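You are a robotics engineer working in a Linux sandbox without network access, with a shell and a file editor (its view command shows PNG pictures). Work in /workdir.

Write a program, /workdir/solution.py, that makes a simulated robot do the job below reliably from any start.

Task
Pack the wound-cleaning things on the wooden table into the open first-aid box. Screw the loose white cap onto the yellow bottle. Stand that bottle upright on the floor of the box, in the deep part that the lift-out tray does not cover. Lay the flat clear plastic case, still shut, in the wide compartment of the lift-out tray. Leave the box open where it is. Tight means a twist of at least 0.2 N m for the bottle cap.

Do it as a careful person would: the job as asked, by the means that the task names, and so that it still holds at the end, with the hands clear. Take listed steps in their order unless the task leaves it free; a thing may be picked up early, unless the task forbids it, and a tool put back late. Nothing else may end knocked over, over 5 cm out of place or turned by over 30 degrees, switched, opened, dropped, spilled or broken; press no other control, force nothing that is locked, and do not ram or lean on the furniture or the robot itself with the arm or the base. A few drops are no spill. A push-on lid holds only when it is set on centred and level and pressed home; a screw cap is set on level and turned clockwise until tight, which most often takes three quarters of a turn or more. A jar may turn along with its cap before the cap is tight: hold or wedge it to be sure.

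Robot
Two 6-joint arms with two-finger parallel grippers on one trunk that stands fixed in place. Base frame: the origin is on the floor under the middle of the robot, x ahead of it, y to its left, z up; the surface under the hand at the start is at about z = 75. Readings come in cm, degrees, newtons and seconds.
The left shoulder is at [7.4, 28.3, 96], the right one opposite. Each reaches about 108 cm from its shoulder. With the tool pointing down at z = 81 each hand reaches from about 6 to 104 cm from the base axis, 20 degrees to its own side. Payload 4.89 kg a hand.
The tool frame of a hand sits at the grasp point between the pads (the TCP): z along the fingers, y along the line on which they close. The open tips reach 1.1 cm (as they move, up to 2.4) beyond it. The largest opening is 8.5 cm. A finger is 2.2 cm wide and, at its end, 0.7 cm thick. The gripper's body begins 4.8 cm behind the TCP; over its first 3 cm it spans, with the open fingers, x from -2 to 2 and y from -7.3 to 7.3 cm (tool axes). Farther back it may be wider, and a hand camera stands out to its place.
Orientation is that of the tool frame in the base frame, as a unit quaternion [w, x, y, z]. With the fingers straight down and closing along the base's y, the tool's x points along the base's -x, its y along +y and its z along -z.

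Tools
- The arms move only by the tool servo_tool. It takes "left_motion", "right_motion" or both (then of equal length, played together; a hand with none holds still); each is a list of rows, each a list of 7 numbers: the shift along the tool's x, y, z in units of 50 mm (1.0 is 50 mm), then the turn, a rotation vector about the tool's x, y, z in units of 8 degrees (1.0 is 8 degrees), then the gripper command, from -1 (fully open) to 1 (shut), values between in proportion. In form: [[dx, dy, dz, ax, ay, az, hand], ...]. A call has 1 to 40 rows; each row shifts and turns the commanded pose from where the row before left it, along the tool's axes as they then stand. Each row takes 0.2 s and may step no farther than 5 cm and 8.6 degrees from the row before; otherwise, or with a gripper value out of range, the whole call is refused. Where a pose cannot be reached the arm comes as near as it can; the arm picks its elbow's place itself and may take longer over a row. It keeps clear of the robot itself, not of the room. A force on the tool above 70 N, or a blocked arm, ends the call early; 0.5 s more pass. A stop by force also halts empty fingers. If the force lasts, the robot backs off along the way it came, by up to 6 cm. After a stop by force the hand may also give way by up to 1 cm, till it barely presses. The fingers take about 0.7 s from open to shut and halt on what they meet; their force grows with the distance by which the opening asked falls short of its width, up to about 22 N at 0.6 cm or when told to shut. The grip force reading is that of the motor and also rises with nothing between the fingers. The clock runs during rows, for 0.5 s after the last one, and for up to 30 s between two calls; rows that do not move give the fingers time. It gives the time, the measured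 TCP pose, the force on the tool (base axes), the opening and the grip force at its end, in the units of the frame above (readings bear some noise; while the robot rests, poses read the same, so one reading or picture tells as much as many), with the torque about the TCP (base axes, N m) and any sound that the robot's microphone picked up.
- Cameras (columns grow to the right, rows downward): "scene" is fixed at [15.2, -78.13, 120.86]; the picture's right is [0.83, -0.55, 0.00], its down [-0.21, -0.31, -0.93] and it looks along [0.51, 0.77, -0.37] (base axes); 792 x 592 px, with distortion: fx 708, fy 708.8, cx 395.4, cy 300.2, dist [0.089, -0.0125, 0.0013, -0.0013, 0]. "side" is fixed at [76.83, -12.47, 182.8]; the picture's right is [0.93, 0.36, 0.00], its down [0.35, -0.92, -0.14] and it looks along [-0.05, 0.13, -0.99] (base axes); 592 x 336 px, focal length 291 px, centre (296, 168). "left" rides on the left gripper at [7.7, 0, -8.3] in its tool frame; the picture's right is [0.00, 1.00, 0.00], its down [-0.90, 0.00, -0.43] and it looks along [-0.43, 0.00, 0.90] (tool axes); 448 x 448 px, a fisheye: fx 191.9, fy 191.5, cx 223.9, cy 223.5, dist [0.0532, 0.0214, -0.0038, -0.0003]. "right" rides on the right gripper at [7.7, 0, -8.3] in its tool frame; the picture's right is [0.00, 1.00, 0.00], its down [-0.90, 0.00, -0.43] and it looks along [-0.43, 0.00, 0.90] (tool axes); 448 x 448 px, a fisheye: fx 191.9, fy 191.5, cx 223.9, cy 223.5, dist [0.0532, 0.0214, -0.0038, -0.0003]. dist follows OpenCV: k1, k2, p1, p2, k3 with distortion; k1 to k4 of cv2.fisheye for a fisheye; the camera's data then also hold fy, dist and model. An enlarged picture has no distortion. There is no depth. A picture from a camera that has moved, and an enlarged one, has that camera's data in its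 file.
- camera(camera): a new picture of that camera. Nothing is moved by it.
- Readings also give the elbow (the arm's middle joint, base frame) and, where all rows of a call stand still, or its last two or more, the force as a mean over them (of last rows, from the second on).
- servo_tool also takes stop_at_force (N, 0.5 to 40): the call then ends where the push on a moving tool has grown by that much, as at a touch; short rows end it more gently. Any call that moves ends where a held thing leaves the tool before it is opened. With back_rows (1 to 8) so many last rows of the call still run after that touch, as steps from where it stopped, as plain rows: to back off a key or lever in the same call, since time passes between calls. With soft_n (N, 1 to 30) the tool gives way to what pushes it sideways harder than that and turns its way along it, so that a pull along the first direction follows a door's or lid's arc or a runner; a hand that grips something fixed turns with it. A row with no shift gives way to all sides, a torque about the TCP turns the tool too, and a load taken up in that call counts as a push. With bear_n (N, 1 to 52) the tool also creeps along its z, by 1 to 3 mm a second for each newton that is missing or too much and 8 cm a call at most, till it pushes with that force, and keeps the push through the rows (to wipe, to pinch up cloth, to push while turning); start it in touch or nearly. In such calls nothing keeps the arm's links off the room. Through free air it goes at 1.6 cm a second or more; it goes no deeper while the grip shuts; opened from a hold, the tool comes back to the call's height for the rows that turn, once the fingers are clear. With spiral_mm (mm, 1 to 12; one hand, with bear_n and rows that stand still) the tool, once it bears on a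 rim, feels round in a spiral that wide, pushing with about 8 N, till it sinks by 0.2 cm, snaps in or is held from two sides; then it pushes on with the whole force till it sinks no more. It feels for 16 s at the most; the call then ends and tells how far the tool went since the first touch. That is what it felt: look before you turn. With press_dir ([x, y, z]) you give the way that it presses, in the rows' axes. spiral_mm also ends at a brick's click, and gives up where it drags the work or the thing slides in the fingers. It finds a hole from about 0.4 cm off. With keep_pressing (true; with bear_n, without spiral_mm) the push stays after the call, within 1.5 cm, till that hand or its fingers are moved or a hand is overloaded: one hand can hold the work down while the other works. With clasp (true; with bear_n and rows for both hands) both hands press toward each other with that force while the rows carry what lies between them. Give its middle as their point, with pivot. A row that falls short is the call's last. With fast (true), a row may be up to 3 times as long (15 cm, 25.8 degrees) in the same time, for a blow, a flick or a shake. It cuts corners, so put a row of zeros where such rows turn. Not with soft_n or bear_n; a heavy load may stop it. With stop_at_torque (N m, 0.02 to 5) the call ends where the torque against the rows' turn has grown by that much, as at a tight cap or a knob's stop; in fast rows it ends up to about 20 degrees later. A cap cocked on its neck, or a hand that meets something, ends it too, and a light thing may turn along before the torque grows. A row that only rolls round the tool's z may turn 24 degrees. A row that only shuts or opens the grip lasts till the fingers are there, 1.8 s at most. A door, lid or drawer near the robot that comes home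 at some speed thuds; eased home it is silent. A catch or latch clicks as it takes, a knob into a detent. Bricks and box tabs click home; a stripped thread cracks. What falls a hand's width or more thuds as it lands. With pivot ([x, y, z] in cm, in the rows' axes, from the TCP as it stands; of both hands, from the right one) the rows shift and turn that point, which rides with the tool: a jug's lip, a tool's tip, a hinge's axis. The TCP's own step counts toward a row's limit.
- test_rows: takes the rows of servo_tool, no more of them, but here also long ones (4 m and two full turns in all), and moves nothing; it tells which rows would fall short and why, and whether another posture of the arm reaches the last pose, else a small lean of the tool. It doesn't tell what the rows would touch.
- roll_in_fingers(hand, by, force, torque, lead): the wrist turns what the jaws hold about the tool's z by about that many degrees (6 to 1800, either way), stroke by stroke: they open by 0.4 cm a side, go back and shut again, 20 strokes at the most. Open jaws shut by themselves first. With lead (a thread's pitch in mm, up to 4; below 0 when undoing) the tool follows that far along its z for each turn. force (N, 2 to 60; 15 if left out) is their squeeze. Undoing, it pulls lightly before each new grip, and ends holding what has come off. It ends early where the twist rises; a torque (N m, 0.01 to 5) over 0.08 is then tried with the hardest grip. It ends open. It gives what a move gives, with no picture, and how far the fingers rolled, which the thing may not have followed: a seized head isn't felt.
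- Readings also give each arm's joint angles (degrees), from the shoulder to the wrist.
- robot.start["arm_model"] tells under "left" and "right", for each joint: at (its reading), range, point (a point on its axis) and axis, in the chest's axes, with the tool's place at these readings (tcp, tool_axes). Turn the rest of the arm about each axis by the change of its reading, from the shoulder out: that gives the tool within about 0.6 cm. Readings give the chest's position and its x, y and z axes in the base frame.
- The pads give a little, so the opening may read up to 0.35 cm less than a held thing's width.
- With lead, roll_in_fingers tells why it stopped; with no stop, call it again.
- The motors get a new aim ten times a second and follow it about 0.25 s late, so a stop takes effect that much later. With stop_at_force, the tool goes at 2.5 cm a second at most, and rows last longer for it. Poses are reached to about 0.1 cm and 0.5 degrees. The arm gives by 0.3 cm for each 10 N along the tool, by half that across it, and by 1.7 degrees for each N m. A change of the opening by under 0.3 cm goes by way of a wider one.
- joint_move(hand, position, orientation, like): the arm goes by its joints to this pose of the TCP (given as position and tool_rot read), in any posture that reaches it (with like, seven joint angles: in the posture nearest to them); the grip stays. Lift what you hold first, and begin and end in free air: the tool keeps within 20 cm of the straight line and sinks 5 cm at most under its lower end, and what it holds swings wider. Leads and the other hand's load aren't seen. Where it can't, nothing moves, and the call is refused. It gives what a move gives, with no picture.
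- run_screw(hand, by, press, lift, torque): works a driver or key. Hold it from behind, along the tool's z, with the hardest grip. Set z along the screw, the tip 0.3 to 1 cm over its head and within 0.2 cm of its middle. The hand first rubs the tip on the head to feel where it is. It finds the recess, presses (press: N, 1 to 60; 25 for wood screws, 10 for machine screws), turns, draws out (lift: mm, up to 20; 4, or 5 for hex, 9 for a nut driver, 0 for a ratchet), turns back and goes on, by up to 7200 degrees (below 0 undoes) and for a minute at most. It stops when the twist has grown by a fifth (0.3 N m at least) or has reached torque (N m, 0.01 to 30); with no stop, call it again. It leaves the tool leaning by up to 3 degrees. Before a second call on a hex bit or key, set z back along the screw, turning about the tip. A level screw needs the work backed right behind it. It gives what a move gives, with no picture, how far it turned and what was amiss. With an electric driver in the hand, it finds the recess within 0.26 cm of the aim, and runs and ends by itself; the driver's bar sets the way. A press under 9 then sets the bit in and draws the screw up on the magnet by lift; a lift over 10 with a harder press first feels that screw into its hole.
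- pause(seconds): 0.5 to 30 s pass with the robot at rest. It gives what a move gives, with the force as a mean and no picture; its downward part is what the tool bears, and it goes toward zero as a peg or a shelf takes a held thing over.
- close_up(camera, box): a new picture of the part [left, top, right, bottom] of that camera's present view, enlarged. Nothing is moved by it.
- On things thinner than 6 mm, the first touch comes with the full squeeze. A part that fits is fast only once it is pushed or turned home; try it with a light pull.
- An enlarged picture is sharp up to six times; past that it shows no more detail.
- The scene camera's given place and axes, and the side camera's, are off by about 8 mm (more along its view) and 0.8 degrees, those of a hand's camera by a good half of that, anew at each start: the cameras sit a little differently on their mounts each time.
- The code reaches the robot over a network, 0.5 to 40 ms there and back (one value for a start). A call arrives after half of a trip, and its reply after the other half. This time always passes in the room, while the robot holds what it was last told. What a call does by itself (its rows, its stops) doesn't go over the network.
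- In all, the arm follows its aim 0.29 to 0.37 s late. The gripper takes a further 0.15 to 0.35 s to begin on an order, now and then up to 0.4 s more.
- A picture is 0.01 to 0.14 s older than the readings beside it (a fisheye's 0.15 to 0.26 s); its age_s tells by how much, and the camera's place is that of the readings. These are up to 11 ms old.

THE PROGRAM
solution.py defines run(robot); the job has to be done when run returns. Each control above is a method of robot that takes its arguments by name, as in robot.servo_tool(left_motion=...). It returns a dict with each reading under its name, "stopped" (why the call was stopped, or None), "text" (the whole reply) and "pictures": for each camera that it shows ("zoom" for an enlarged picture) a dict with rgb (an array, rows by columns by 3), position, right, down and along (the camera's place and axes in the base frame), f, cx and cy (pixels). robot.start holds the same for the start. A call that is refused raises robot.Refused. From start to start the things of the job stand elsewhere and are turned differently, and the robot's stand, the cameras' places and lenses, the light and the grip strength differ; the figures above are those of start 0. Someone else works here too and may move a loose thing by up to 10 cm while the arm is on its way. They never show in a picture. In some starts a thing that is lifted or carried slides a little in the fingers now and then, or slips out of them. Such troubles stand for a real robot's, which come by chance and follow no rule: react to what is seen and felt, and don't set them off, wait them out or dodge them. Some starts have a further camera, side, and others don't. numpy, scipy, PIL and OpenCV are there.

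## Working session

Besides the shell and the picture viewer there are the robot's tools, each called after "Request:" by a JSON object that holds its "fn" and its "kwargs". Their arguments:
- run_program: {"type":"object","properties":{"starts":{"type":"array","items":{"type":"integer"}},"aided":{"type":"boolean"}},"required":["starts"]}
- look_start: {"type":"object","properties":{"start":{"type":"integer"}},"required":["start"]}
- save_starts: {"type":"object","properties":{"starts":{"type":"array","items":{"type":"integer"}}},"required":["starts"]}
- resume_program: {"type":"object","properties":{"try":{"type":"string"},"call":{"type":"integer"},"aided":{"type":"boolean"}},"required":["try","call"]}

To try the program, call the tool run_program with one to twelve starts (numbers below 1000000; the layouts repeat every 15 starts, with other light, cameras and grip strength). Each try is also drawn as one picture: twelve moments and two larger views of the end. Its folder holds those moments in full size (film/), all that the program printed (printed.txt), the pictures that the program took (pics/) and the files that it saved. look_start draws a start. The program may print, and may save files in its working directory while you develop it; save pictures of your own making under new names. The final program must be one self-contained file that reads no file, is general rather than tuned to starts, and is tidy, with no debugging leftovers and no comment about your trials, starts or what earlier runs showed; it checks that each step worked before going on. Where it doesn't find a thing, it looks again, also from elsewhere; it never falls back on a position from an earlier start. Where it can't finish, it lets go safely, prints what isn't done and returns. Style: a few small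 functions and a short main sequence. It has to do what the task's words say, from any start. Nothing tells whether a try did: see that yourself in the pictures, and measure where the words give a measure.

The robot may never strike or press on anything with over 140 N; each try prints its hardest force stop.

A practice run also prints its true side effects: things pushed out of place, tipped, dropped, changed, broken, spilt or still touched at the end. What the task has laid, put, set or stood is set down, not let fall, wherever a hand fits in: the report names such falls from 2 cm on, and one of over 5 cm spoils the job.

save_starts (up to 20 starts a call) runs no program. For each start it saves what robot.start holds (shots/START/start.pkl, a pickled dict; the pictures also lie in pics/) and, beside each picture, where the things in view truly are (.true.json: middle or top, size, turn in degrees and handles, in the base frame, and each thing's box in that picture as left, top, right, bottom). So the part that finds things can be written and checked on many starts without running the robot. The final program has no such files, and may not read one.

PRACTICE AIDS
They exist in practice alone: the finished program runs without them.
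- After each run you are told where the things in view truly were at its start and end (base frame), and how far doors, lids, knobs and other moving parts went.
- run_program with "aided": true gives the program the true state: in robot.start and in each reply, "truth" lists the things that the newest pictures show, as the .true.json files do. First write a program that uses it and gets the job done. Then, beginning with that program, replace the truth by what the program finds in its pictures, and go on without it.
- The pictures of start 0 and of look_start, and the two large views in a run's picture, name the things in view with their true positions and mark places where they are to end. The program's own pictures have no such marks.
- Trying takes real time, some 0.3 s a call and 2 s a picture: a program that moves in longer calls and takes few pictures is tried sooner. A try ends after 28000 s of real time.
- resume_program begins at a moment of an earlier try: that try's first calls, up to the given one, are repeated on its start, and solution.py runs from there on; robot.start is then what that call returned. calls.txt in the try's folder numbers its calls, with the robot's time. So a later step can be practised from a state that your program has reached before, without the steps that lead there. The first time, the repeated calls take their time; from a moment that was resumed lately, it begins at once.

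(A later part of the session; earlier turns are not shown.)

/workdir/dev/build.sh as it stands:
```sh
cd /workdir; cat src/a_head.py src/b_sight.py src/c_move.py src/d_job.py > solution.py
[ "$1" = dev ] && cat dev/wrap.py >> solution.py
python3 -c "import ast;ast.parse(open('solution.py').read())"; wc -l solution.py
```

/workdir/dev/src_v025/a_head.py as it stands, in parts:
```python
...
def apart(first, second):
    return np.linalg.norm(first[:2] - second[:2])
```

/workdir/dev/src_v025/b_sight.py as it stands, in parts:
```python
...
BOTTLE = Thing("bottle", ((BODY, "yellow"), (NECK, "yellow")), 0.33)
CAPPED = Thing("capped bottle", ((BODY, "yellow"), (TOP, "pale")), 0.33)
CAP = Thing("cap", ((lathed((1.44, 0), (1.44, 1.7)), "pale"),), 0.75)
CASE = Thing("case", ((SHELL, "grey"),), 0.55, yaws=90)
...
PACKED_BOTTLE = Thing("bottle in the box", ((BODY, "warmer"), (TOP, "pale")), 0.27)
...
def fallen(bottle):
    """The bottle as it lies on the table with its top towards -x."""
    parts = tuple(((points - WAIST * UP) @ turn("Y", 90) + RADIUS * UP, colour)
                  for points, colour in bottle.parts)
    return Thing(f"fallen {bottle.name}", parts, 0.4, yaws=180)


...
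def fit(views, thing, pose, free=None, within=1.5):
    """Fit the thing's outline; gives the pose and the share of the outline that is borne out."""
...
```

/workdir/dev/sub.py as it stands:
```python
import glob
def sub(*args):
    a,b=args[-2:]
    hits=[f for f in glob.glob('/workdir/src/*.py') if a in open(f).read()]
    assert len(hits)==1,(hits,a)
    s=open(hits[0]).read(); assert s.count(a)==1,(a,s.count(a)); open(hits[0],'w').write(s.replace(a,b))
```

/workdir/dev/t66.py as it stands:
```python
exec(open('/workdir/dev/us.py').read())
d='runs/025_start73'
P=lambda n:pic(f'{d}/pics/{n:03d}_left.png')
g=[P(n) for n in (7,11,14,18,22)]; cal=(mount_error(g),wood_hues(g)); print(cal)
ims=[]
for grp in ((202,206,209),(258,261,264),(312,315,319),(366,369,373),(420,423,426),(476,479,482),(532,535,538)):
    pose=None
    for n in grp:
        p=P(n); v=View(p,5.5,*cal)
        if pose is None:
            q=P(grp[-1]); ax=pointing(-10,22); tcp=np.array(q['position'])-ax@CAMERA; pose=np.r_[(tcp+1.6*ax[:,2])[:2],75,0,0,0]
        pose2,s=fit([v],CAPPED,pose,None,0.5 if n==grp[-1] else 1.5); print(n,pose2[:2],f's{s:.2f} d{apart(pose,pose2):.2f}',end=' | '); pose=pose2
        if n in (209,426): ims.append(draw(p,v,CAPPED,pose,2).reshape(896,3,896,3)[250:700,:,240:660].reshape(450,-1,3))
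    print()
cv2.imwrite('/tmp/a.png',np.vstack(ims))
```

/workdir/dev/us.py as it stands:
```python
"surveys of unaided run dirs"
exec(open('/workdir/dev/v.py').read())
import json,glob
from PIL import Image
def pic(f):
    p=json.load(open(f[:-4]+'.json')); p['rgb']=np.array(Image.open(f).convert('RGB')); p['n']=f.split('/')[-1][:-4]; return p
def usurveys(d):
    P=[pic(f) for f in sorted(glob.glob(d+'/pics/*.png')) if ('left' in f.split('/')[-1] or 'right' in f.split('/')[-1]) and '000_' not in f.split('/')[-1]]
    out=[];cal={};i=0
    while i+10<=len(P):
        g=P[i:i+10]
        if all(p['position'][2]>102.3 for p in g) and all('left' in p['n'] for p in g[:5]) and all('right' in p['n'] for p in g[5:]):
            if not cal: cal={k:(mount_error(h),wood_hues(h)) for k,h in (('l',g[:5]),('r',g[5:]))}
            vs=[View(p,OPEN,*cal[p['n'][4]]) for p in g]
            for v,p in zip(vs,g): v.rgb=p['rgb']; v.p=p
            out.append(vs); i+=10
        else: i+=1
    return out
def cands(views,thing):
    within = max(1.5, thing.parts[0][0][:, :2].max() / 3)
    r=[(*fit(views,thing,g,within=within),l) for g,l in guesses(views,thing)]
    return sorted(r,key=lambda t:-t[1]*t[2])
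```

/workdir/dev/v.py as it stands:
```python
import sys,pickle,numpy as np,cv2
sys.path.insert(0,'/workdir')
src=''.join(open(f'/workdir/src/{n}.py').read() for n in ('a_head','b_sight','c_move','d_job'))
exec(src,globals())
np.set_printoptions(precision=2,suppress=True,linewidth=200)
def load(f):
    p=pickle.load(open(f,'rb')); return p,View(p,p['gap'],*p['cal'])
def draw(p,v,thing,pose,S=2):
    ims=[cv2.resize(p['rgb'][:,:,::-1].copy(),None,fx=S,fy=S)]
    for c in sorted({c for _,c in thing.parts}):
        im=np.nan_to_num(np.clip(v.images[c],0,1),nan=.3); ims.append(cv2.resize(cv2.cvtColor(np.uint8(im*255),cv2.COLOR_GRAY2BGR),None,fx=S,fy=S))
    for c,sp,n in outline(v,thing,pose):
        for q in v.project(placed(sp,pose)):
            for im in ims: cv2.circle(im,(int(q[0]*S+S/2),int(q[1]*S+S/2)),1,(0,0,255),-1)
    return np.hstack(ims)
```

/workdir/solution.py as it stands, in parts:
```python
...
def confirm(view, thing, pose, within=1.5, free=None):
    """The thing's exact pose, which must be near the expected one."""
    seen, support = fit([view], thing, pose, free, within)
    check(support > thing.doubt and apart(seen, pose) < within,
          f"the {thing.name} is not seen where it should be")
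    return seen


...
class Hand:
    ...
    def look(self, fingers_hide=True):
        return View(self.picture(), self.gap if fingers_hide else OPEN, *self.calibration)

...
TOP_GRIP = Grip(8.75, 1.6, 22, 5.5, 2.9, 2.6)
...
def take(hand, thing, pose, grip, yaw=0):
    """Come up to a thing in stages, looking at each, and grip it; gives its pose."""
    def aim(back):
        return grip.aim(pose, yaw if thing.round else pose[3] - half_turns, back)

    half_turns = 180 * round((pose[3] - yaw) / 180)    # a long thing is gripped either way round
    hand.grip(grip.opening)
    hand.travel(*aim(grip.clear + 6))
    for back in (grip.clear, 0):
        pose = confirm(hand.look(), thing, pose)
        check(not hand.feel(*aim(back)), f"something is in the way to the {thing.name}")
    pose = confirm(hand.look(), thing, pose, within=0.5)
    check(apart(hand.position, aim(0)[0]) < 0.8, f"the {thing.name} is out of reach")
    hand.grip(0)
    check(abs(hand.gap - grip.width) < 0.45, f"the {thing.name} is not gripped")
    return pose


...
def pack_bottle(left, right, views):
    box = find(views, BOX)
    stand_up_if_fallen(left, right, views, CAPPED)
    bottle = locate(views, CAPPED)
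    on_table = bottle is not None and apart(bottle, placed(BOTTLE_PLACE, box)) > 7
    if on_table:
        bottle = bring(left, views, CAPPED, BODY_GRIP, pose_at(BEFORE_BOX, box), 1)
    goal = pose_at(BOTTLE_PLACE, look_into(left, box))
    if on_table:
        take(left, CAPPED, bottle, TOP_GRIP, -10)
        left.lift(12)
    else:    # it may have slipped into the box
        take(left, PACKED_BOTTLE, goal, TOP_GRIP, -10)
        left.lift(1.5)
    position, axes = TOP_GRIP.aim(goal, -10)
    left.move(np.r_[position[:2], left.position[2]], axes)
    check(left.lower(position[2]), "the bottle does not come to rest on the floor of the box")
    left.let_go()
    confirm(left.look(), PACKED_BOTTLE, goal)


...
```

View /tmp/a.png

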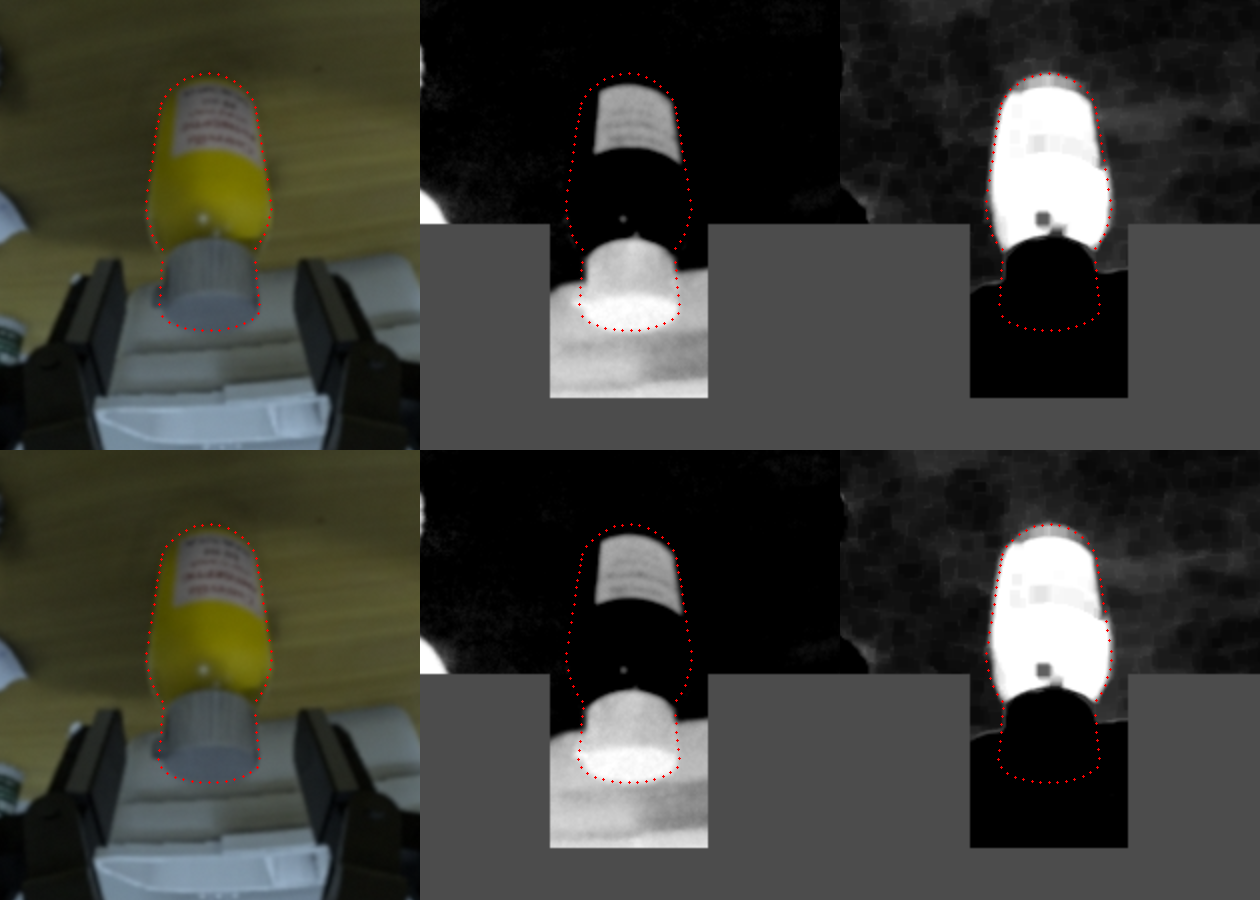

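```bash
cd /workdir; cat > dev/t67.py <<'EOF'
exec(open('/workdir/dev/v.py').read())
import glob,re,collections
TH={t.name:t for t in (BOTTLE,CAPPED,CAP,CASE,PACKED_BOTTLE,fallen(BOTTLE),fallen(CAPPED))}
res=collections.defaultdict(list)
for d in sorted(glob.glob('runs/0*_start*'))[::-1]:
    try: L=[l for l in open(d+'/log.txt') if 'FIT#' in l]
    except OSError: continue
    if int(d[5:8])<14: continue
    F=[]
    for l in L:
        m=re.match(r'\s*FIT#(\d+) (.*) x(\d+) \[([^\]]*)\] sup (\S+) d(\S+) \w*\[?([^\]]*)?',l)
        if m and m[3]=='1': F.append((int(m[1]),m[2],np.array(m[4].split(),float),m[7]))
    i=0
    while i+2<len(F):
        a,b,c=F[i:i+3]
        if a[1]==b[1]==c[1] and a[1] in TH and c[0]==a[0]+2:
            i+=3
            try: p,v=load(glob.glob(f'{d}/{c[0]:03d}_*.pkl')[0]); t=np.array(c[3].split(','),float)
            except Exception: continue
            if len(t)!=2: continue
            r=[fit([v],TH[a[1]],b[2],None,w) for w in (.5,.75)]
            res[a[1]].append((apart(b[2],t),*[x for q,s in r for x in (apart(q,t),apart(q,b[2]),s)]))
        else: i+=1
for k,r in res.items():
    r=np.array(r); print(k,len(r),'cols: err2 | err,d,sup @.5 | err,d,sup @.75'); print('  med',np.median(r,0),'\n  p95',np.percentile(r,95,0),'\n  max',r.max(0),'\n  min',r.min(0))
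EOF
timeout 560 python3 dev/t67.py; sed -i 's/None,0.5 if/None,0.75 if/' dev/t66.py; python3 dev/t66.py
```

```text
bottle 123 cols: err2 | err,d,sup @.5 | err,d,sup @.75
  med [0.09 0.12 0.07 0.91 0.12 0.07 0.91] 
  p95 [0.2  0.22 0.16 1.   0.22 0.16 1.  ] 
  max [0.3  0.37 0.25 1.   0.38 0.25 1.  ] 
  min [0.01 0.   0.01 0.6  0.   0.01 0.59]
cap 57 cols: err2 | err,d,sup @.5 | err,d,sup @.75
  med [0.13 0.15 0.03 1.   0.15 0.03 1.  ] 
  p95 [0.21 0.22 0.06 1.   0.22 0.06 1.  ] 
  max [0.25 0.26 0.07 1.   0.26 0.07 1.  ] 
  min [0.04 0.07 0.   0.99 0.07 0.   0.99]
capped bottle 146 cols: err2 | err,d,sup @.5 | err,d,sup @.75
  med [0.12 0.14 0.04 0.81 0.14 0.04 0.81] 
  p95 [0.27 0.24 0.13 0.98 0.24 0.13 0.98] 
  max [0.34 0.3  0.39 1.   0.3  0.38 1.  ] 
  min [0.   0.02 0.   0.48 0.02 0.   0.48]
fallen bottle 2 cols: err2 | err,d,sup @.5 | err,d,sup @.75
  med [0.21 0.25 0.19 0.57 0.26 0.19 0.59] 
  p95 [0.24 0.31 0.19 0.57 0.3  0.19 0.6 ] 
  max [0.25 0.31 0.19 0.57 0.31 0.19 0.6 ] 
  min [0.17 0.2  0.19 0.57 0.21 0.19 0.58]
fallen capped bottle 20 cols: err2 | err,d,sup @.5 | err,d,sup @.75
  med [0.28 0.34 0.07 0.7  0.34 0.1  0.7 ] 
  p95 [0.38 0.4  0.22 0.86 0.4  0.22 0.84] 
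  max [0.38 0.41 0.26 0.88 0.42 0.25 0.86] 
  min [0.13 0.15 0.01 0.46 0.14 0.01 0.46]
bottle in the box 9 cols: err2 | err,d,sup @.5 | err,d,sup @.75
  med [0.13 0.15 0.13 0.23 0.16 0.14 0.23] 
  p95 [0.36 0.36 0.21 0.47 0.35 0.25 0.47] 
  max [0.45 0.44 0.22 0.49 0.43 0.25 0.49] 
  min [0.   0.08 0.02 0.2  0.1  0.02 0.2 ]
case 68 cols: err2 | err,d,sup @.5 | err,d,sup @.75
  med [0.11 0.11 0.02 0.89 0.11 0.02 0.89] 
  p95 [0.23 0.22 0.06 0.92 0.22 0.06 0.92] 
  max [0.26 0.3  0.07 0.93 0.3  0.07 0.93] 
  min [0.01 0.01 0.   0.79 0.01 0.   0.78]
(array([-0.05, -0.19,  0.57,  0.25, -0.41, -0.04]), array([0.61, 1.  ], dtype=float32))
202 [69.6   7.07] s0.67 d0.25 | 206 [69.86  6.93] s0.55 d0.30 | 209 [69.36  7.13] s0.45 d0.53 | 
258 [69.57  7.11] s0.59 d0.31 | 261 [69.88  6.9 ] s0.47 d0.38 | 264 [69.37  7.11] s0.46 d0.55 | 
312 [69.57  7.06] s0.62 d0.33 | 315 [69.86  6.93] s0.51 d0.32 | 319 [69.35  7.13] s0.51 d0.55 | 
366 [69.53  7.08] s0.64 d0.39 | 369 [69.9   6.92] s0.47 d0.40 | 373 [69.36  7.12] s0.44 d0.58 | 
420 [69.6   7.03] s0.67 d0.17 | 423 [69.81  6.95] s0.49 d0.22 | 426 [69.37  7.14] s0.47 d0.47 | 
476 [69.3   6.81] s0.83 d0.13 | 479 [69.1   6.84] s0.70 d0.20 | 482 [69.16  6.82] s0.60 d0.06 | 
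532 [68.61  7.26] s0.82 d0.07 | 535 [68.5   7.26] s0.70 d0.11 | 538 [68.51  7.26] s0.61 d0.01 | 
```

```bash
cd /workdir; cat > /tmp/e.py <<'EOF'
exec(open('/workdir/dev/sub.py').read())
sub("confirm(hand.look(), thing, pose, within=0.5)","confirm(hand.look(), thing, pose, within=0.75)")
sub("take(left, PACKED_BOTTLE, goal, TOP_GRIP, -10)","take(left, replace(PACKED_BOTTLE, doubt=0.17), goal, TOP_GRIP, -10)")
EOF
python3 /tmp/e.py; sh dev/build.sh; diff dev/solution_v025.py solution.py; awk 'length>100{print FILENAME": "FNR}' solution.py; cp solution.py dev/solution_v026.py; mkdir -p dev/src_v026; cp src/*.py dev/src_v026/
```

```text
749 solution.py
507c507
<     pose = confirm(hand.look(), thing, pose, within=0.5)
---
>     pose = confirm(hand.look(), thing, pose, within=0.75)
683c683
<         take(left, PACKED_BOTTLE, goal, TOP_GRIP, -10)
---
>         take(left, replace(PACKED_BOTTLE, doubt=0.17), goal, TOP_GRIP, -10)
```

Request:
{"fn": "run_program", "kwargs": {"starts": [77,78,79,80,81,82,83,84,85,86,87,88]}}

```text
start 77: the program ran to its end; ended at 602 s after 316 calls; force stops 0; side effects: none; picture: runs/026_start77/film.png
truly, at the start (base frame, cm): antiseptic bottle middle [66.5, 31.5, 79.7], turned -134.0 degrees; first-aid box well top [90.6, 8.3, 75.3], turned -89.0 degrees; clear plastic case middle [57.7, -15.5, 76.1], turned -83.0 degrees; wide tray well top [90.3, 21.4, 81.8], turned -89.0 degrees; clear case lid middle [57.8, -15.5, 77.8], turned to -0.0 degrees (shut 0.0, open 95.0); bottle cap middle [62.0, 22.9, 75.9], turned -90.0 degrees; long wrapped bandage middle [61.6, -1.6, 76.2]; long gauze roll middle [76.9, 34.0, 76.3]; paper scrap middle [67.8, -13.3, 75.4]; torn foil wrapper middle [71.2, -6.9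, 75.3]; short gauze roll middle [80.2, 29.2, 76.4]; torn paper sleeve middle [74.1, -3.6, 75.4]; iodine swab sachet middle [67.0, -23.1, 75.8]; alcohol swab sachet middle [67.5, -22.5, 75.2]; short wrapped bandage middle [77.1, -15.5, 76.3]; plaster tape roll middle [84.7, 35.0, 76.2], turned 132.0 degrees
truly, at the end (base frame, cm): antiseptic bottle middle [89.8, 8.2, 80.0], turned -131.0 degrees; first-aid box well top [90.6, 8.3, 75.3], turned -89.0 degrees; clear plastic case middle [90.6, 21.3, 82.9], turned 1.0 degrees; wide tray well top [90.3, 21.3, 81.7], turned -89.0 degrees; alcohol swab sachet middle [64.6, -27.3, 75.2]; iodine swab sachet middle [67.0, -23.1, 75.8]; alcohol swab sachet middle [67.5, -22.5, 75.2]; long gauze roll middle [76.9, 34.0, 76.3]; paper scrap middle [67.8, -13.3, 75.4]; short gauze roll middle [80.2, 29.2, 76.4]; short wrapped bandage middle [77.1, -15.5, 76.3]; plaster tape roll middle [84.7, 35.0, 76.2], turned 132.0 degrees; plaster tape roll middle [85.4, 30.8, 76.2], turned 132.0 degrees
truly, parts that move: clear case lid turns from 0 (shut) to 95 (open) degrees: -0 at the start, -0 to -0 on the way, -0 at the end; red latch turns from 0 (shut) to 70 (open) degrees: 70.1 at the start, 70.1 to 70.1 on the way, 70.1 at the end; first-aid box lid turns from 0 (shut) to 90 (open) degrees: 96.8 at the start, 96.8 to 96.8 on the way, 96.8 at the end; red carry handle turns from 0 (shut) to 90 (open) degrees: 0.4 at the start, 0.4 to 0.5 on the way, 0.5 at the end
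The cap is tight at 0.33 N m.
Beginning the step again: the case is not seen where it should be.
The job is done.

start 78: the program ran to its end; ended at 494 s after 272 calls; force stops 0; side effects: none; picture: runs/026_start78/film.png
truly, at the start (base frame, cm): antiseptic bottle middle [56.4, 28.1, 79.7], turned 130.0 degrees; first-aid box well top [90.6, 3.3, 75.3], turned -89.0 degrees; clear plastic case middle [54.4, -27.0, 76.1], turned 129.0 degrees; wide tray well top [90.3, 16.4, 81.8], turned -89.0 degrees; long gauze roll middle [76.8, 29.0, 76.3]; long wrapped bandage middle [61.6, -6.6, 76.2]; clear case lid middle [54.3, -27.0, 77.8], turned to -0.0 degrees (shut 0.0, open 95.0); plaster tape roll middle [84.7, 30.0, 76.2], turned 132.0 degrees; short gauze roll middle [80.2, 24.3, 76.4]; paper scrap middle [67.8, -18.3, 75.4]; torn foil wrapper middle [71.2, -11.9, 75.3]; plaster tape roll middle [85.4, 25.8, 76.2], turned 132.0 degrees; bottle cap middle [62.0, 17.9, 75.9], turned -90.0 degrees; torn paper sleeve middle [74.1, -8.6, 75.4]; iodine swab sachet middle [67.0, -28.1, 75.8]; alcohol swab sachet middle [67.5, -27.5, 75.2]
truly, at the end (base frame, cm): antiseptic bottle middle [89.3, 3.2, 80.0], turned 129.0 degrees; first-aid box well top [90.6, 3.3, 75.3], turned -89.0 degrees; clear plastic case middle [90.2, 16.5, 82.9], turned -177.0 degrees; wide tray well top [90.3, 16.3, 81.7], turned -89.0 degrees; alcohol swab sachet middle [64.6, -32.3, 75.2]; iodine swab sachet middle [67.0, -28.1, 75.8]; alcohol swab sachet middle [67.5, -27.5, 75.2]; paper scrap middle [67.8, -18.3, 75.4]; long gauze roll middle [76.8, 29.0, 76.3]; short wrapped bandage middle [77.1, -20.5, 76.3]; torn foil wrapper middle [71.2,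 -11.9, 75.3]; short gauze roll middle [80.2, 24.3, 76.4]; long wrapped bandage middle [61.6, -6.6, 76.2]; plaster tape roll middle [84.7, 30.0, 76.2], turned 132.0 degrees
truly, parts that move: clear case lid turns from 0 (shut) to 95 (open) degrees: -0 at the start, -0 to -0 on the way, -0 at the end; red latch turns from 0 (shut) to 70 (open) degrees: 70.1 at the start, 70.1 to 70.1 on the way, 70.1 at the end; first-aid box lid turns from 0 (shut) to 90 (open) degrees: 96.8 at the start, 96.8 to 96.8 on the way, 96.8 at the end; red carry handle turns from 0 (shut) to 90 (open) degrees: 0.4 at the start, 0.4 to 0.5 on the way, 0.5 at the end
The cap is tight at 0.36 N m.
The job is done.

start 79: the program ran to its end; ended at 621 s after 343 calls; force stops 0; side effects: none; picture: runs/026_start79/film.png
truly, at the start (base frame, cm): antiseptic bottle middle [50.7, 28.8, 79.7], turned 147.0 degrees; first-aid box well top [85.6, 8.3, 75.3], turned -89.0 degrees; clear plastic case middle [76.3, -28.7, 76.1], turned 154.0 degrees; wide tray well top [85.3, 21.4, 81.8], turned -89.0 degrees; bottle cap middle [57.0, 22.9, 75.9], turned -90.0 degrees; long wrapped bandage middle [56.6, -1.6, 76.2]; paper scrap middle [62.8, -13.3, 75.4]; torn foil wrapper middle [66.2, -6.9, 75.3]; iodine swab sachet middle [62.0, -23.1, 75.8]; alcohol swab sachet middle [62.5, -22.5, 75.2]; long gauze roll middle [71.9, 34.0, 76.3]; torn paper sleeve middle [69.1, -3.6, 75.4]; short wrapped bandage middle [72.1, -15.5, 76.3]; alcohol swab sachet middle [59.6, -27.3, 75.2]; bottle cap middle [85.4, -12.9, 85.7], turned -140.0 degrees; short gauze roll middle [75.2, 29.2, 76.4]
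truly, at the end (base frame, cm): antiseptic bottle middle [84.5, 8.1, 80.0], turned 146.0 degrees; first-aid box well top [85.6, 8.3, 75.3], turned -89.0 degrees; clear plastic case middle [85.4, 21.0, 82.9], turned -179.0 degrees; wide tray well top [85.3, 21.3, 81.7], turned -89.0 degrees; alcohol swab sachet middle [59.6, -27.3, 75.2]; iodine swab sachet middle [62.0, -23.1, 75.8]; alcohol swab sachet middle [62.5, -22.5, 75.2]; long gauze roll middle [71.9, 34.0, 76.3]; short gauze roll middle [75.2, 29.2, 76.4]; plaster tape roll middle [79.7, 35.0, 76.2], turned 132.0 degrees; paper scrap middle [62.8, -13.3, 75.4]; short wrapped bandage middle [72.1, -15.5, 76.3]; plaster tape roll middle [80.4, 30.8, 76.2], turned 132.0 degrees; cough syrup carton middle [87.1, -42.0, 77.1], turned -90.0 degrees; clear case lid middle [85.4, 21.0, 84.5], turned to -0.0 degrees (shut 0.0, open 95.0); bottle cap middle [85.4, -12.9, 85.7], turned -140.0 degrees
truly, parts that move: clear case lid turns from 0 (shut) to 95 (open) degrees: -0 at the start, -0 to -0 on the way, -0 at the end; red latch turns from 0 (shut) to 70 (open) degrees: 70.1 at the start, 70.1 to 70.1 on the way, 70.1 at the end; first-aid box lid turns from 0 (shut) to 90 (open) degrees: 96.8 at the start, 96.8 to 96.8 on the way, 96.8 at the end; red carry handle turns from 0 (shut) to 90 (open) degrees: 0.4 at the start, 0.4 to 0.5 on the way, 0.5 at the end
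The cap is tight at 0.38 N m.
Beginning the step again: the case is not seen where it should be.
The job is done.

start 80: the program ran to its end; ended at 670 s after 379 calls; force stops 0; side effects: none; picture: runs/026_start80/film.png
truly, at the start (base frame, cm): antiseptic bottle middle [68.5, 5.4, 79.7], turned -172.0 degrees; first-aid box well top [90.6, 8.3, 75.3], turned -89.0 degrees; clear plastic case middle [81.5, -28.3, 76.1], turned 29.0 degrees; wide tray well top [90.3, 21.4, 81.8], turned -89.0 degrees; bottle cap middle [62.0, 22.9, 75.9], turned -90.0 degrees; long gauze roll middle [76.9, 34.0, 76.3]; short gauze roll middle [80.2, 29.2, 76.4]; lift-out tray middle [90.4, 19.4, 83.1], turned -89.0 degrees; plaster tape roll middle [85.4, 30.8, 76.2], turned 132.0 degrees; plaster tape roll middle [84.7, 35.0, 76.2], turned 132.0 degrees; first-aid box middle [90.7, 13.9, 80.2], turned -89.0 degrees; alcohol swab sachet middle [64.6, -27.3, 75.2]; iodine swab sachet middle [67.0, -23.1, 75.8]; red latch middle [103.3, 14.1, 105.7], turned to 70.1 degrees (shut 0.0, open 70.0); alcohol swab sachet middle [67.5, -22.5, 75.2]; long wrapped bandage middle [61.6, -1.6, 76.2]
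truly, at the end (base frame, cm): antiseptic bottle middle [89.6, 8.0, 80.0], turned 179.0 degrees; first-aid box well top [90.6, 8.3, 75.3], turned -89.0 degrees; clear plastic case middle [90.4, 21.3, 82.9], turned 2.0 degrees; wide tray well top [90.3, 21.3, 81.7], turned -89.0 degrees; alcohol swab sachet middle [64.6, -27.3, 75.2]; iodine swab sachet middle [67.0, -23.1, 75.8]; alcohol swab sachet middle [67.5, -22.5, 75.2]; long gauze roll middle [76.9, 34.0, 76.3]; paper scrap middle [67.8, -13.3, 75.4]; short gauze roll middle [80.2, 29.2, 76.4]; short wrapped bandage middle [77.1, -15.5, 76.3]; plaster tape roll middle [84.7, 35.0, 76.2], turned 132.0 degrees; plaster tape roll middle [85.4, 30.8, 76.2], turned 132.0 degrees
truly, parts that move: red latch turns from 0 (shut) to 70 (open) degrees: 70.1 at the start, 70.1 to 70.1 on the way, 70.1 at the end; clear case lid turns from 0 (shut) to 95 (open) degrees: -0 at the start, -0 to -0 on the way, -0 at the end; first-aid box lid turns from 0 (shut) to 90 (open) degrees: 96.8 at the start, 96.8 to 96.8 on the way, 96.8 at the end; red carry handle turns from 0 (shut) to 90 (open) degrees: 0.4 at the start, 0.4 to 0.5 on the way, 0.5 at the end; carton flap turns from 0 (shut) to 88 (open) degrees: -0 at the start, -0 to -0 on the way, -0 at the end
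Beginning the step again: the bottle was set down on the way.
The cap is tight at 0.37 N m.
Beginning the step again: the capped bottle was set down on the way.
The job is done.

start 81: the program ran to its end; ended at 492 s after 272 calls; force stops 0; side effects: none; picture: runs/026_start81/film.png
truly, at the start (base frame, cm): antiseptic bottle middle [80.7, 21.1, 79.7], turned -77.0 degrees; first-aid box well top [95.6, 8.3, 75.3], turned -89.0 degrees; clear plastic case middle [61.0, -41.6, 76.1], turned 102.0 degrees; wide tray well top [95.3, 21.4, 81.8], turned -89.0 degrees; bottle cap middle [67.0, 22.9, 75.9], turned -90.0 degrees; long gauze roll middle [81.9, 34.0, 76.3]; long wrapped bandage middle [66.6, -1.6, 76.2]; short gauze roll middle [85.2, 29.2, 76.4]; paper scrap middle [72.8, -13.3, 75.4]; iodine swab sachet middle [72.0, -23.1, 75.8]; alcohol swab sachet middle [72.5, -22.5, 75.2]; alcohol swab sachet middle [69.6, -27.3, 75.2]; plaster tape roll middle [89.7, 35.0, 76.2], turned 132.0 degrees; torn foil wrapper middle [76.2, -6.9, 75.3]; plaster tape roll middle [90.4, 30.8, 76.2], turned 132.0 degrees; torn paper sleeve middle [79.1, -3.6, 75.4]
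truly, at the end (base frame, cm): antiseptic bottle middle [94.0, 8.3, 80.0], turned -77.0 degrees; first-aid box well top [95.6, 8.3, 75.3], turned -89.0 degrees; clear plastic case middle [95.3, 21.5, 82.9], turned -178.0 degrees; wide tray well top [95.3, 21.3, 81.7], turned -89.0 degrees; alcohol swab sachet middle [69.6, -27.3, 75.2]; iodine swab sachet middle [72.0, -23.1, 75.8]; alcohol swab sachet middle [72.5, -22.5, 75.2]; long gauze roll middle [81.9, 34.0, 76.3]; paper scrap middle [72.8, -13.3, 75.4]
truly, parts that move: clear case lid turns from 0 (shut) to 95 (open) degrees: -0 at the start, -0 to -0 on the way, -0 at the end; first-aid box lid turns from 0 (shut) to 90 (open) degrees: 96.8 at the start, 96.8 to 96.8 on the way, 96.8 at the end; red carry handle turns from 0 (shut) to 90 (open) degrees: 0.4 at the start, 0.4 to 0.5 on the way, 0.5 at the end; red latch turns from 0 (shut) to 70 (open) degrees: 70.1 at the start, 70.1 to 70.1 on the way, 70.1 at the end; carton flap turns from 0 (shut) to 88 (open) degrees: -0 at the start, -0 to -0 on the way, -0 at the end
The cap is tight at 0.38 N m.
The job is done.

start 82: the program ran to its end; ended at 589 s after 325 calls; force stops 0; side effects: none; picture: runs/026_start82/film.png
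truly, at the start (base frame, cm): antiseptic bottle middle [52.8, 11.5, 79.7], turned -113.0 degrees; first-aid box well top [85.6, 8.3, 75.3], turned -89.0 degrees; clear plastic case middle [57.6, -41.6, 76.1], turned 57.0 degrees; wide tray well top [85.3, 21.4, 81.8], turned -89.0 degrees; long gauze roll middle [71.9, 34.0, 76.3]; plaster tape roll middle [79.7, 35.0, 76.2], turned 132.0 degrees; short gauze roll middle [75.2, 29.2, 76.4]; paper scrap middle [62.8, -13.3, 75.4]; long wrapped bandage middle [56.6, -1.6, 76.2]; plaster tape roll middle [80.4, 30.8, 76.2], turned 132.0 degrees; iodine swab sachet middle [62.0, -23.1, 75.8]; alcohol swab sachet middle [62.5, -22.5, 75.2]; torn foil wrapper middle [66.2, -6.9, 75.3]; alcohol swab sachet middle [59.6, -27.3, 75.2]; short wrapped bandage middle [72.1, -15.5, 76.3]; torn paper sleeve middle [69.1, -3.6, 75.4]
truly, at the end (base frame, cm): antiseptic bottle middle [84.0, 8.1, 80.0], turned -122.0 degrees; first-aid box well top [85.6, 8.3, 75.3], turned -89.0 degrees; clear plastic case middle [85.2, 21.1, 82.9], turned 0.0 degrees; wide tray well top [85.3, 21.3, 81.7], turned -89.0 degrees; alcohol swab sachet middle [59.6, -27.3, 75.2]; iodine swab sachet middle [62.0, -23.1, 75.8]; alcohol swab sachet middle [62.5, -22.5, 75.2]; long gauze roll middle [71.9, 34.0, 76.3]; short gauze roll middle [75.2, 29.2, 76.4]; plaster tape roll middle [79.7, 35.0, 76.2], turned 132.0 degrees; paper scrap middle [62.8, -13.3, 75.4]; short wrapped bandage middle [72.1, -15.5, 76.3]; plaster tape roll middle [80.4, 30.8, 76.2], turned 132.0 degrees; cough syrup carton middle [87.1, -42.0, 77.1], turned -90.0 degrees; clear case lid middle [85.2, 21.1, 84.5], turned to -0.0 degrees (shut 0.0, open 95.0); bottle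 cap middle [85.4, -12.9, 85.7], turned -140.0 degrees
truly, parts that move: clear case lid turns from 0 (shut) to 95 (open) degrees: -0 at the start, -0 to -0 on the way, -0 at the end; red latch turns from 0 (shut) to 70 (open) degrees: 70.1 at the start, 70.1 to 70.1 on the way, 70.1 at the end; first-aid box lid turns from 0 (shut) to 90 (open) degrees: 96.8 at the start, 96.8 to 96.8 on the way, 96.8 at the end; red carry handle turns from 0 (shut) to 90 (open) degrees: 0.4 at the start, 0.4 to 0.5 on the way, 0.5 at the end
The cap is tight at 0.39 N m.
Beginning the step again: the thing has slipped from the fingers.
The job is done.

start 83: the program ran to its end; ended at 763 s after 424 calls; force stops 0; side effects: none; picture: runs/026_start83/film.png
truly, at the start (base frame, cm): antiseptic bottle middle [54.5, 19.3, 79.7], turned 174.0 degrees; first-aid box well top [90.6, 8.3, 75.3], turned -89.0 degrees; clear plastic case middle [64.2, -35.2, 76.1], turned 139.0 degrees; wide tray well top [90.3, 21.4, 81.8], turned -89.0 degrees; bottle cap middle [62.0, 22.9, 75.9], turned -90.0 degrees; long wrapped bandage middle [61.6, -1.6, 76.2]; long gauze roll middle [76.9, 34.0, 76.3]; paper scrap middle [67.8, -13.3, 75.4]; torn foil wrapper middle [71.2, -6.9, 75.3]; short gauze roll middle [80.2, 29.2, 76.4]; iodine swab sachet middle [67.0, -23.1, 75.8]; alcohol swab sachet middle [67.5, -22.5, 75.2]; torn paper sleeve middle [74.1, -3.6, 75.4]; alcohol swab sachet middle [64.6, -27.3, 75.2]; short wrapped bandage middle [77.1, -15.5, 76.3]; plaster tape roll middle [84.7, 35.0, 76.2], turned 132.0 degrees
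truly, at the end (base frame, cm): antiseptic bottle middle [88.7, 8.2, 80.0], turned 175.0 degrees; first-aid box well top [90.6, 8.3, 75.3], turned -89.0 degrees; clear plastic case middle [90.0, 20.7, 82.9], turned -179.0 degrees; wide tray well top [90.3, 21.3, 81.7], turned -89.0 degrees; alcohol swab sachet middle [64.6, -27.3, 75.2]; iodine swab sachet middle [67.0, -23.1, 75.8]; alcohol swab sachet middle [67.5, -22.5, 75.2]; long gauze roll middle [76.9, 34.0, 76.3]; paper scrap middle [67.8, -13.3, 75.4]; short gauze roll middle [80.2, 29.2, 76.4]; short wrapped bandage middle [77.1, -15.5, 76.3]; plaster tape roll middle [84.7, 35.0, 76.2], turned 132.0 degrees; plaster tape roll middle [85.4, 30.8, 76.2], turned 132.0 degrees
truly, parts that move: clear case lid turns from 0 (shut) to 95 (open) degrees: -0 at the start, -0 to -0 on the way, -0 at the end; red latch turns from 0 (shut) to 70 (open) degrees: 70.1 at the start, 70.1 to 70.1 on the way, 70.1 at the end; first-aid box lid turns from 0 (shut) to 90 (open) degrees: 96.8 at the start, 96.8 to 96.8 on the way, 96.8 at the end; red carry handle turns from 0 (shut) to 90 (open) degrees: 0.4 at the start, 0.4 to 0.5 on the way, 0.5 at the end
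Beginning the step again: the cap does not go onto the neck.
The cap is tight at 0.36 N m.
Beginning the step again: the case is not seen where it should be.
The job is done.

start 84: the program ran to its end; ended at 505 s after 272 calls; force stops 0; side effects: none; picture: runs/026_start84/film.png
truly, at the start (base frame, cm): antiseptic bottle middle [61.0, 36.6, 79.7], turned 146.0 degrees; first-aid box well top [85.6, 13.3, 75.3], turned -89.0 degrees; clear plastic case middle [74.6, -22.3, 76.1], turned 111.0 degrees; wide tray well top [85.3, 26.4, 81.8], turned -89.0 degrees; paper scrap middle [62.8, -8.3, 75.4]; long wrapped bandage middle [56.7, 3.4, 76.2]; torn foil wrapper middle [66.2, -1.9, 75.3]; iodine swab sachet middle [62.0, -18.1, 75.8]; alcohol swab sachet middle [62.5, -17.5, 75.2]; short wrapped bandage middle [72.1, -10.5, 76.3]; torn paper sleeve middle [69.1, 1.4, 75.4]; alcohol swab sachet middle [59.6, -22.3, 75.2]; bottle cap middle [85.4, -7.9, 85.7], turned -140.0 degrees; clear case lid middle [74.5, -22.3, 77.8], turned to -0.0 degrees (shut 0.0, open 95.0); alcohol bottle middle [85.4, -7.9, 80.6], turned -140.0 degrees; paper scrap middle [78.7, 5.4, 75.3]
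truly, at the end (base frame, cm): antiseptic bottle middle [84.5, 13.1, 80.0], turned 145.0 degrees; first-aid box well top [85.6, 13.3, 75.3], turned -89.0 degrees; clear plastic case middle [84.8, 25.7, 82.9], turned -179.0 degrees; wide tray well top [85.3, 26.3, 81.7], turned -89.0 degrees; alcohol swab sachet middle [59.6, -22.3, 75.2]; long gauze roll middle [71.9, 39.0, 76.3]; iodine swab sachet middle [62.0, -18.1, 75.8]; short gauze roll middle [75.2, 34.2, 76.4]; alcohol swab sachet middle [62.5, -17.5, 75.2]; plaster tape roll middle [79.7, 40.0, 76.2], turned 132.0 degrees; plaster tape roll middle [80.4, 35.8, 76.2], turned 132.0 degrees; clear case lid middle [84.8, 25.7, 84.5], turned to -0.0 degrees (shut 0.0, open 95.0); cough syrup carton middle [87.1, -37.0, 77.1], turned -90.0 degrees; paper scrap middle [62.8, -8.3, 75.4]; lift-out tray middle [85.4, 24.3, 83.1], turned -89.0 degrees; short wrapped bandage middle [72.1, -10.5, 76.3]
truly, parts that move: clear case lid turns from 0 (shut) to 95 (open) degrees: -0 at the start, -0 to -0 on the way, -0 at the end; red latch turns from 0 (shut) to 70 (open) degrees: 70.1 at the start, 70.1 to 70.1 on the way, 70.1 at the end; first-aid box lid turns from 0 (shut) to 90 (open) degrees: 96.8 at the start, 96.8 to 96.8 on the way, 96.8 at the end; red carry handle turns from 0 (shut) to 90 (open) degrees: 0.4 at the start, 0.4 to 0.5 on the way, 0.5 at the end
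The cap is tight at 0.36 N m.
The job is done.

start 85: the program ran to its end; ended at 792 s after 453 calls; force stops 0; side effects: none; picture: runs/026_start85/film.png
truly, at the start (base frame, cm): antiseptic bottle middle [70.7, 16.5, 79.7], turned -127.0 degrees; first-aid box well top [90.6, 8.3, 75.3], turned -89.0 degrees; clear plastic case middle [55.3, -25.1, 76.1], turned 107.0 degrees; wide tray well top [90.3, 21.4, 81.8], turned -89.0 degrees; clear case lid middle [55.2, -25.1, 77.8], turned to -0.0 degrees (shut 0.0, open 95.0); long wrapped bandage middle [61.6, -1.6, 76.2]; paper scrap middle [67.8, -13.3, 75.4]; iodine swab sachet middle [67.0, -23.1, 75.8]; bottle cap middle [62.0, 22.9, 75.9], turned -90.0 degrees; alcohol swab sachet middle [67.5, -22.5, 75.2]; alcohol swab sachet middle [64.6, -27.3, 75.2]; torn foil wrapper middle [71.2, -6.9, 75.3]; short wrapped bandage middle [77.1, -15.5, 76.3]; torn paper sleeve middle [74.1, -3.6, 75.4]; long gauze roll middle [76.9, 34.0, 76.3]; bottle cap middle [90.4, -12.9, 85.7], turned -140.0 degrees
truly, at the end (base frame, cm): antiseptic bottle middle [89.1, 8.1, 80.0], turned -171.0 degrees; first-aid box well top [90.6, 8.3, 75.3], turned -89.0 degrees; clear plastic case middle [90.2, 21.4, 82.9], turned -180.0 degrees; wide tray well top [90.3, 21.3, 81.7], turned -89.0 degrees; alcohol swab sachet middle [64.6, -27.3, 75.2]; iodine swab sachet middle [67.0, -23.1, 75.8]; alcohol swab sachet middle [67.5, -22.5, 75.2]; long gauze roll middle [76.9, 34.0, 76.3]; paper scrap middle [67.8, -13.3, 75.4]; short gauze roll middle [80.2, 29.2, 76.4]; short wrapped bandage middle [77.1, -15.5, 76.3]; plaster tape roll middle [84.7, 35.0, 76.2], turned 132.0 degrees; plaster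 tape roll middle [85.4, 30.8, 76.2], turned 132.0 degrees
truly, parts that move: clear case lid turns from 0 (shut) to 95 (open) degrees: -0 at the start, -0 to -0 on the way, -0 at the end; red latch turns from 0 (shut) to 70 (open) degrees: 70.1 at the start, 70.1 to 70.1 on the way, 70.1 at the end; first-aid box lid turns from 0 (shut) to 90 (open) degrees: 96.8 at the start, 96.8 to 96.8 on the way, 96.8 at the end; red carry handle turns from 0 (shut) to 90 (open) degrees: 0.4 at the start, 0.4 to 0.5 on the way, 0.5 at the end
The cap is tight at 0.37 N m.
Beginning the step again: the thing has slipped from the fingers.
Beginning the step again: the thing has slipped from the fingers.
Beginning the step again: the thing has slipped from the fingers.
The job is done.

start 86: the program ran to its end; ended at 501 s after 272 calls; force stops 0; side effects: none; picture: runs/026_start86/film.png
truly, at the start (base frame, cm): antiseptic bottle middle [72.4, 7.4, 79.7], turned 54.0 degrees; first-aid box well top [90.6, 8.3, 75.3], turned -89.0 degrees; clear plastic case middle [70.7, -49.2, 76.1], turned -174.0 degrees; wide tray well top [90.3, 21.4, 81.8], turned -89.0 degrees; alcohol swab sachet middle [64.6, -27.3, 75.2]; iodine swab sachet middle [67.0, -23.1, 75.8]; alcohol swab sachet middle [67.5, -22.5, 75.2]; paper scrap middle [67.8, -13.3, 75.4]; bottle cap middle [62.0, 22.9, 75.9], turned -90.0 degrees; long wrapped bandage middle [61.6, -1.6, 76.2]; torn foil wrapper middle [71.2, -6.9, 75.3]; short wrapped bandage middle [77.1, -15.5, 76.3]; torn paper sleeve middle [74.1, -3.6, 75.4]; clear case lid middle [70.7, -49.3, 77.8], turned to -0.0 degrees (shut 0.0, open 95.0); bottle cap middle [90.4, -12.9, 85.7], turned -140.0 degrees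; long gauze roll middle [76.9, 34.0, 76.3]
truly, at the end (base frame, cm): antiseptic bottle middle [89.3, 8.1, 80.0], turned 55.0 degrees; first-aid box well top [90.6, 8.3, 75.3], turned -89.0 degrees; clear plastic case middle [90.2, 21.4, 82.9], turned -179.0 degrees; wide tray well top [90.3, 21.3, 81.7], turned -89.0 degrees; alcohol swab sachet middle [64.6, -27.3, 75.2]; iodine swab sachet middle [67.0, -23.1, 75.8]; alcohol swab sachet middle [67.5, -22.5, 75.2]; long gauze roll middle [76.9, 34.0, 76.3]; paper scrap middle [67.8, -13.3, 75.4]; short gauze roll middle [80.2, 29.2, 76.4]; short wrapped bandage middle [77.1, -15.5, 76.3]; plaster tape roll middle [84.7, 35.0, 76.2], turned 132.0 degrees; plaster tape roll middle [85.4, 30.8, 76.2], turned 132.0 degrees
truly, parts that move: clear case lid turns from 0 (shut) to 95 (open) degrees: -0 at the start, -0 to -0 on the way, -0 at the end; red latch turns from 0 (shut) to 70 (open) degrees: 70.1 at the start, 70.1 to 70.1 on the way, 70.1 at the end; first-aid box lid turns from 0 (shut) to 90 (open) degrees: 96.8 at the start, 96.8 to 96.8 on the way, 96.8 at the end; red carry handle turns from 0 (shut) to 90 (open) degrees: 0.4 at the start, 0.4 to 0.5 on the way, 0.5 at the end; carton flap turns from 0 (shut) to 88 (open) degrees: -0 at the start, -0 to -0 on the way, -0 at the end
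The cap is tight at 0.36 N m.
The job is done.

start 87: the program ran to its end; ended at 506 s after 273 calls; force stops 0; side effects: none; picture: runs/026_start87/film.png
truly, at the start (base frame, cm): antiseptic bottle middle [63.2, 2.4, 79.7], turned 1.0 degrees; first-aid box well top [95.6, 3.3, 75.3], turned -89.0 degrees; clear plastic case middle [69.0, -46.3, 76.1], turned -163.0 degrees; wide tray well top [95.3, 16.4, 81.8], turned -89.0 degrees; iodine swab sachet middle [72.0, -28.1, 75.8]; alcohol swab sachet middle [69.6, -32.3, 75.2]; clear case lid middle [69.0, -46.4, 77.8], turned to -0.0 degrees (shut 0.0, open 95.0); alcohol swab sachet middle [72.5, -27.5, 75.2]; paper scrap middle [72.8, -18.3, 75.4]; short wrapped bandage middle [82.1, -20.5, 76.3]; bottle cap middle [67.0, 17.9, 75.9], turned -90.0 degrees; bottle cap middle [95.4, -17.9, 85.7], turned -140.0 degrees; torn foil wrapper middle [76.2, -11.9, 75.3]; long wrapped bandage middle [66.6, -6.6, 76.2]; alcohol bottle middle [95.4, -17.9, 80.6], turned -140.0 degrees; torn paper sleeve middle [79.1, -8.6, 75.4]
truly, at the end (base frame, cm): antiseptic bottle middle [94.2, 3.0, 80.0], turned -1.0 degrees; first-aid box well top [95.6, 3.3, 75.3], turned -89.0 degrees; clear plastic case middle [94.9, 16.1, 82.9], turned -178.0 degrees; wide tray well top [95.3, 16.3, 81.7], turned -89.0 degrees; alcohol swab sachet middle [69.6, -32.3, 75.2]; iodine swab sachet middle [72.0, -28.1, 75.8]; alcohol swab sachet middle [72.5, -27.5, 75.2]; paper scrap middle [72.8, -18.3, 75.4]; long gauze roll middle [81.9, 29.0, 76.3]; short wrapped bandage middle [82.1, -20.5, 76.3]
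truly, parts that move: clear case lid turns from 0 (shut) to 95 (open) degrees: -0 at the start, -0 to -0 on the way, -0 at the end; first-aid box lid turns from 0 (shut) to 90 (open) degrees: 96.8 at the start, 96.8 to 96.8 on the way, 96.8 at the end; red latch turns from 0 (shut) to 70 (open) degrees: 70.1 at the start, 70.1 to 70.1 on the way, 70.1 at the end; red carry handle turns from 0 (shut) to 90 (open) degrees: 0.4 at the start, 0.4 to 0.5 on the way, 0.5 at the end; carton flap turns from 0 (shut) to 88 (open) degrees: -0 at the start, -0 to -0 on the way, -0 at the end
The cap is tight at 0.36 N m.
The job is done.

start 88: the program ran to its end; ended at 502 s after 271 calls; force stops 0; side effects: none; picture: runs/026_start88/film.png
truly, at the start (base frame, cm): antiseptic bottle middle [72.2, -1.7, 79.7], turned -111.0 degrees; first-aid box well top [90.6, 3.3, 75.3], turned -89.0 degrees; clear plastic case middle [73.4, -42.5, 76.1], turned -157.0 degrees; wide tray well top [90.3, 16.4, 81.8], turned -89.0 degrees; bottle cap middle [62.0, 17.9, 75.9], turned -90.0 degrees; iodine swab sachet middle [67.0, -28.1, 75.8]; alcohol swab sachet middle [67.5, -27.5, 75.2]; paper scrap middle [67.8, -18.3, 75.4]; alcohol swab sachet middle [64.6, -32.3, 75.2]; bottle cap middle [90.4, -17.9, 85.7], turned -140.0 degrees; short wrapped bandage middle [77.1, -20.5, 76.3]; clear case lid middle [73.4, -42.6, 77.8], turned to -0.0 degrees (shut 0.0, open 95.0); torn foil wrapper middle [71.2, -11.9, 75.3]; long wrapped bandage middle [61.6, -6.6, 76.2]; torn paper sleeve middle [74.1, -8.6, 75.4]; long gauze roll middle [76.9, 29.0, 76.3]
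truly, at the end (base frame, cm): antiseptic bottle middle [89.2, 3.3, 80.0], turned -112.0 degrees; first-aid box well top [90.6, 3.3, 75.3], turned -89.0 degrees; clear plastic case middle [90.4, 15.8, 82.9], turned -178.0 degrees; wide tray well top [90.3, 16.3, 81.7], turned -89.0 degrees; alcohol swab sachet middle [64.6, -32.3, 75.2]; iodine swab sachet middle [67.0, -28.1, 75.8]; alcohol swab sachet middle [67.5, -27.5, 75.2]; paper scrap middle [67.8, -18.3, 75.4]; long gauze roll middle [76.9, 29.0, 76.3]; short wrapped bandage middle [77.1, -20.5, 76.3]; torn foil wrapper middle [71.2, -11.9, 75.3]; short gauze roll middle [80.2, 24.2, 76.4]; long wrapped bandage middle [61.6, -6.6, 76.2]; plaster tape roll middle [84.7, 30.0, 76.2], turned 132.0 degrees
truly, parts that move: clear case lid turns from 0 (shut) to 95 (open) degrees: -0 at the start, -0 to -0 on the way, -0 at the end; red latch turns from 0 (shut) to 70 (open) degrees: 70.1 at the start, 70.1 to 70.1 on the way, 70.1 at the end; first-aid box lid turns from 0 (shut) to 90 (open) degrees: 96.8 at the start, 96.8 to 96.8 on the way, 96.8 at the end; red carry handle turns from 0 (shut) to 90 (open) degrees: 0.4 at the start, 0.4 to 0.5 on the way, 0.5 at the end
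The cap is tight at 0.33 N m.
The job is done.
```

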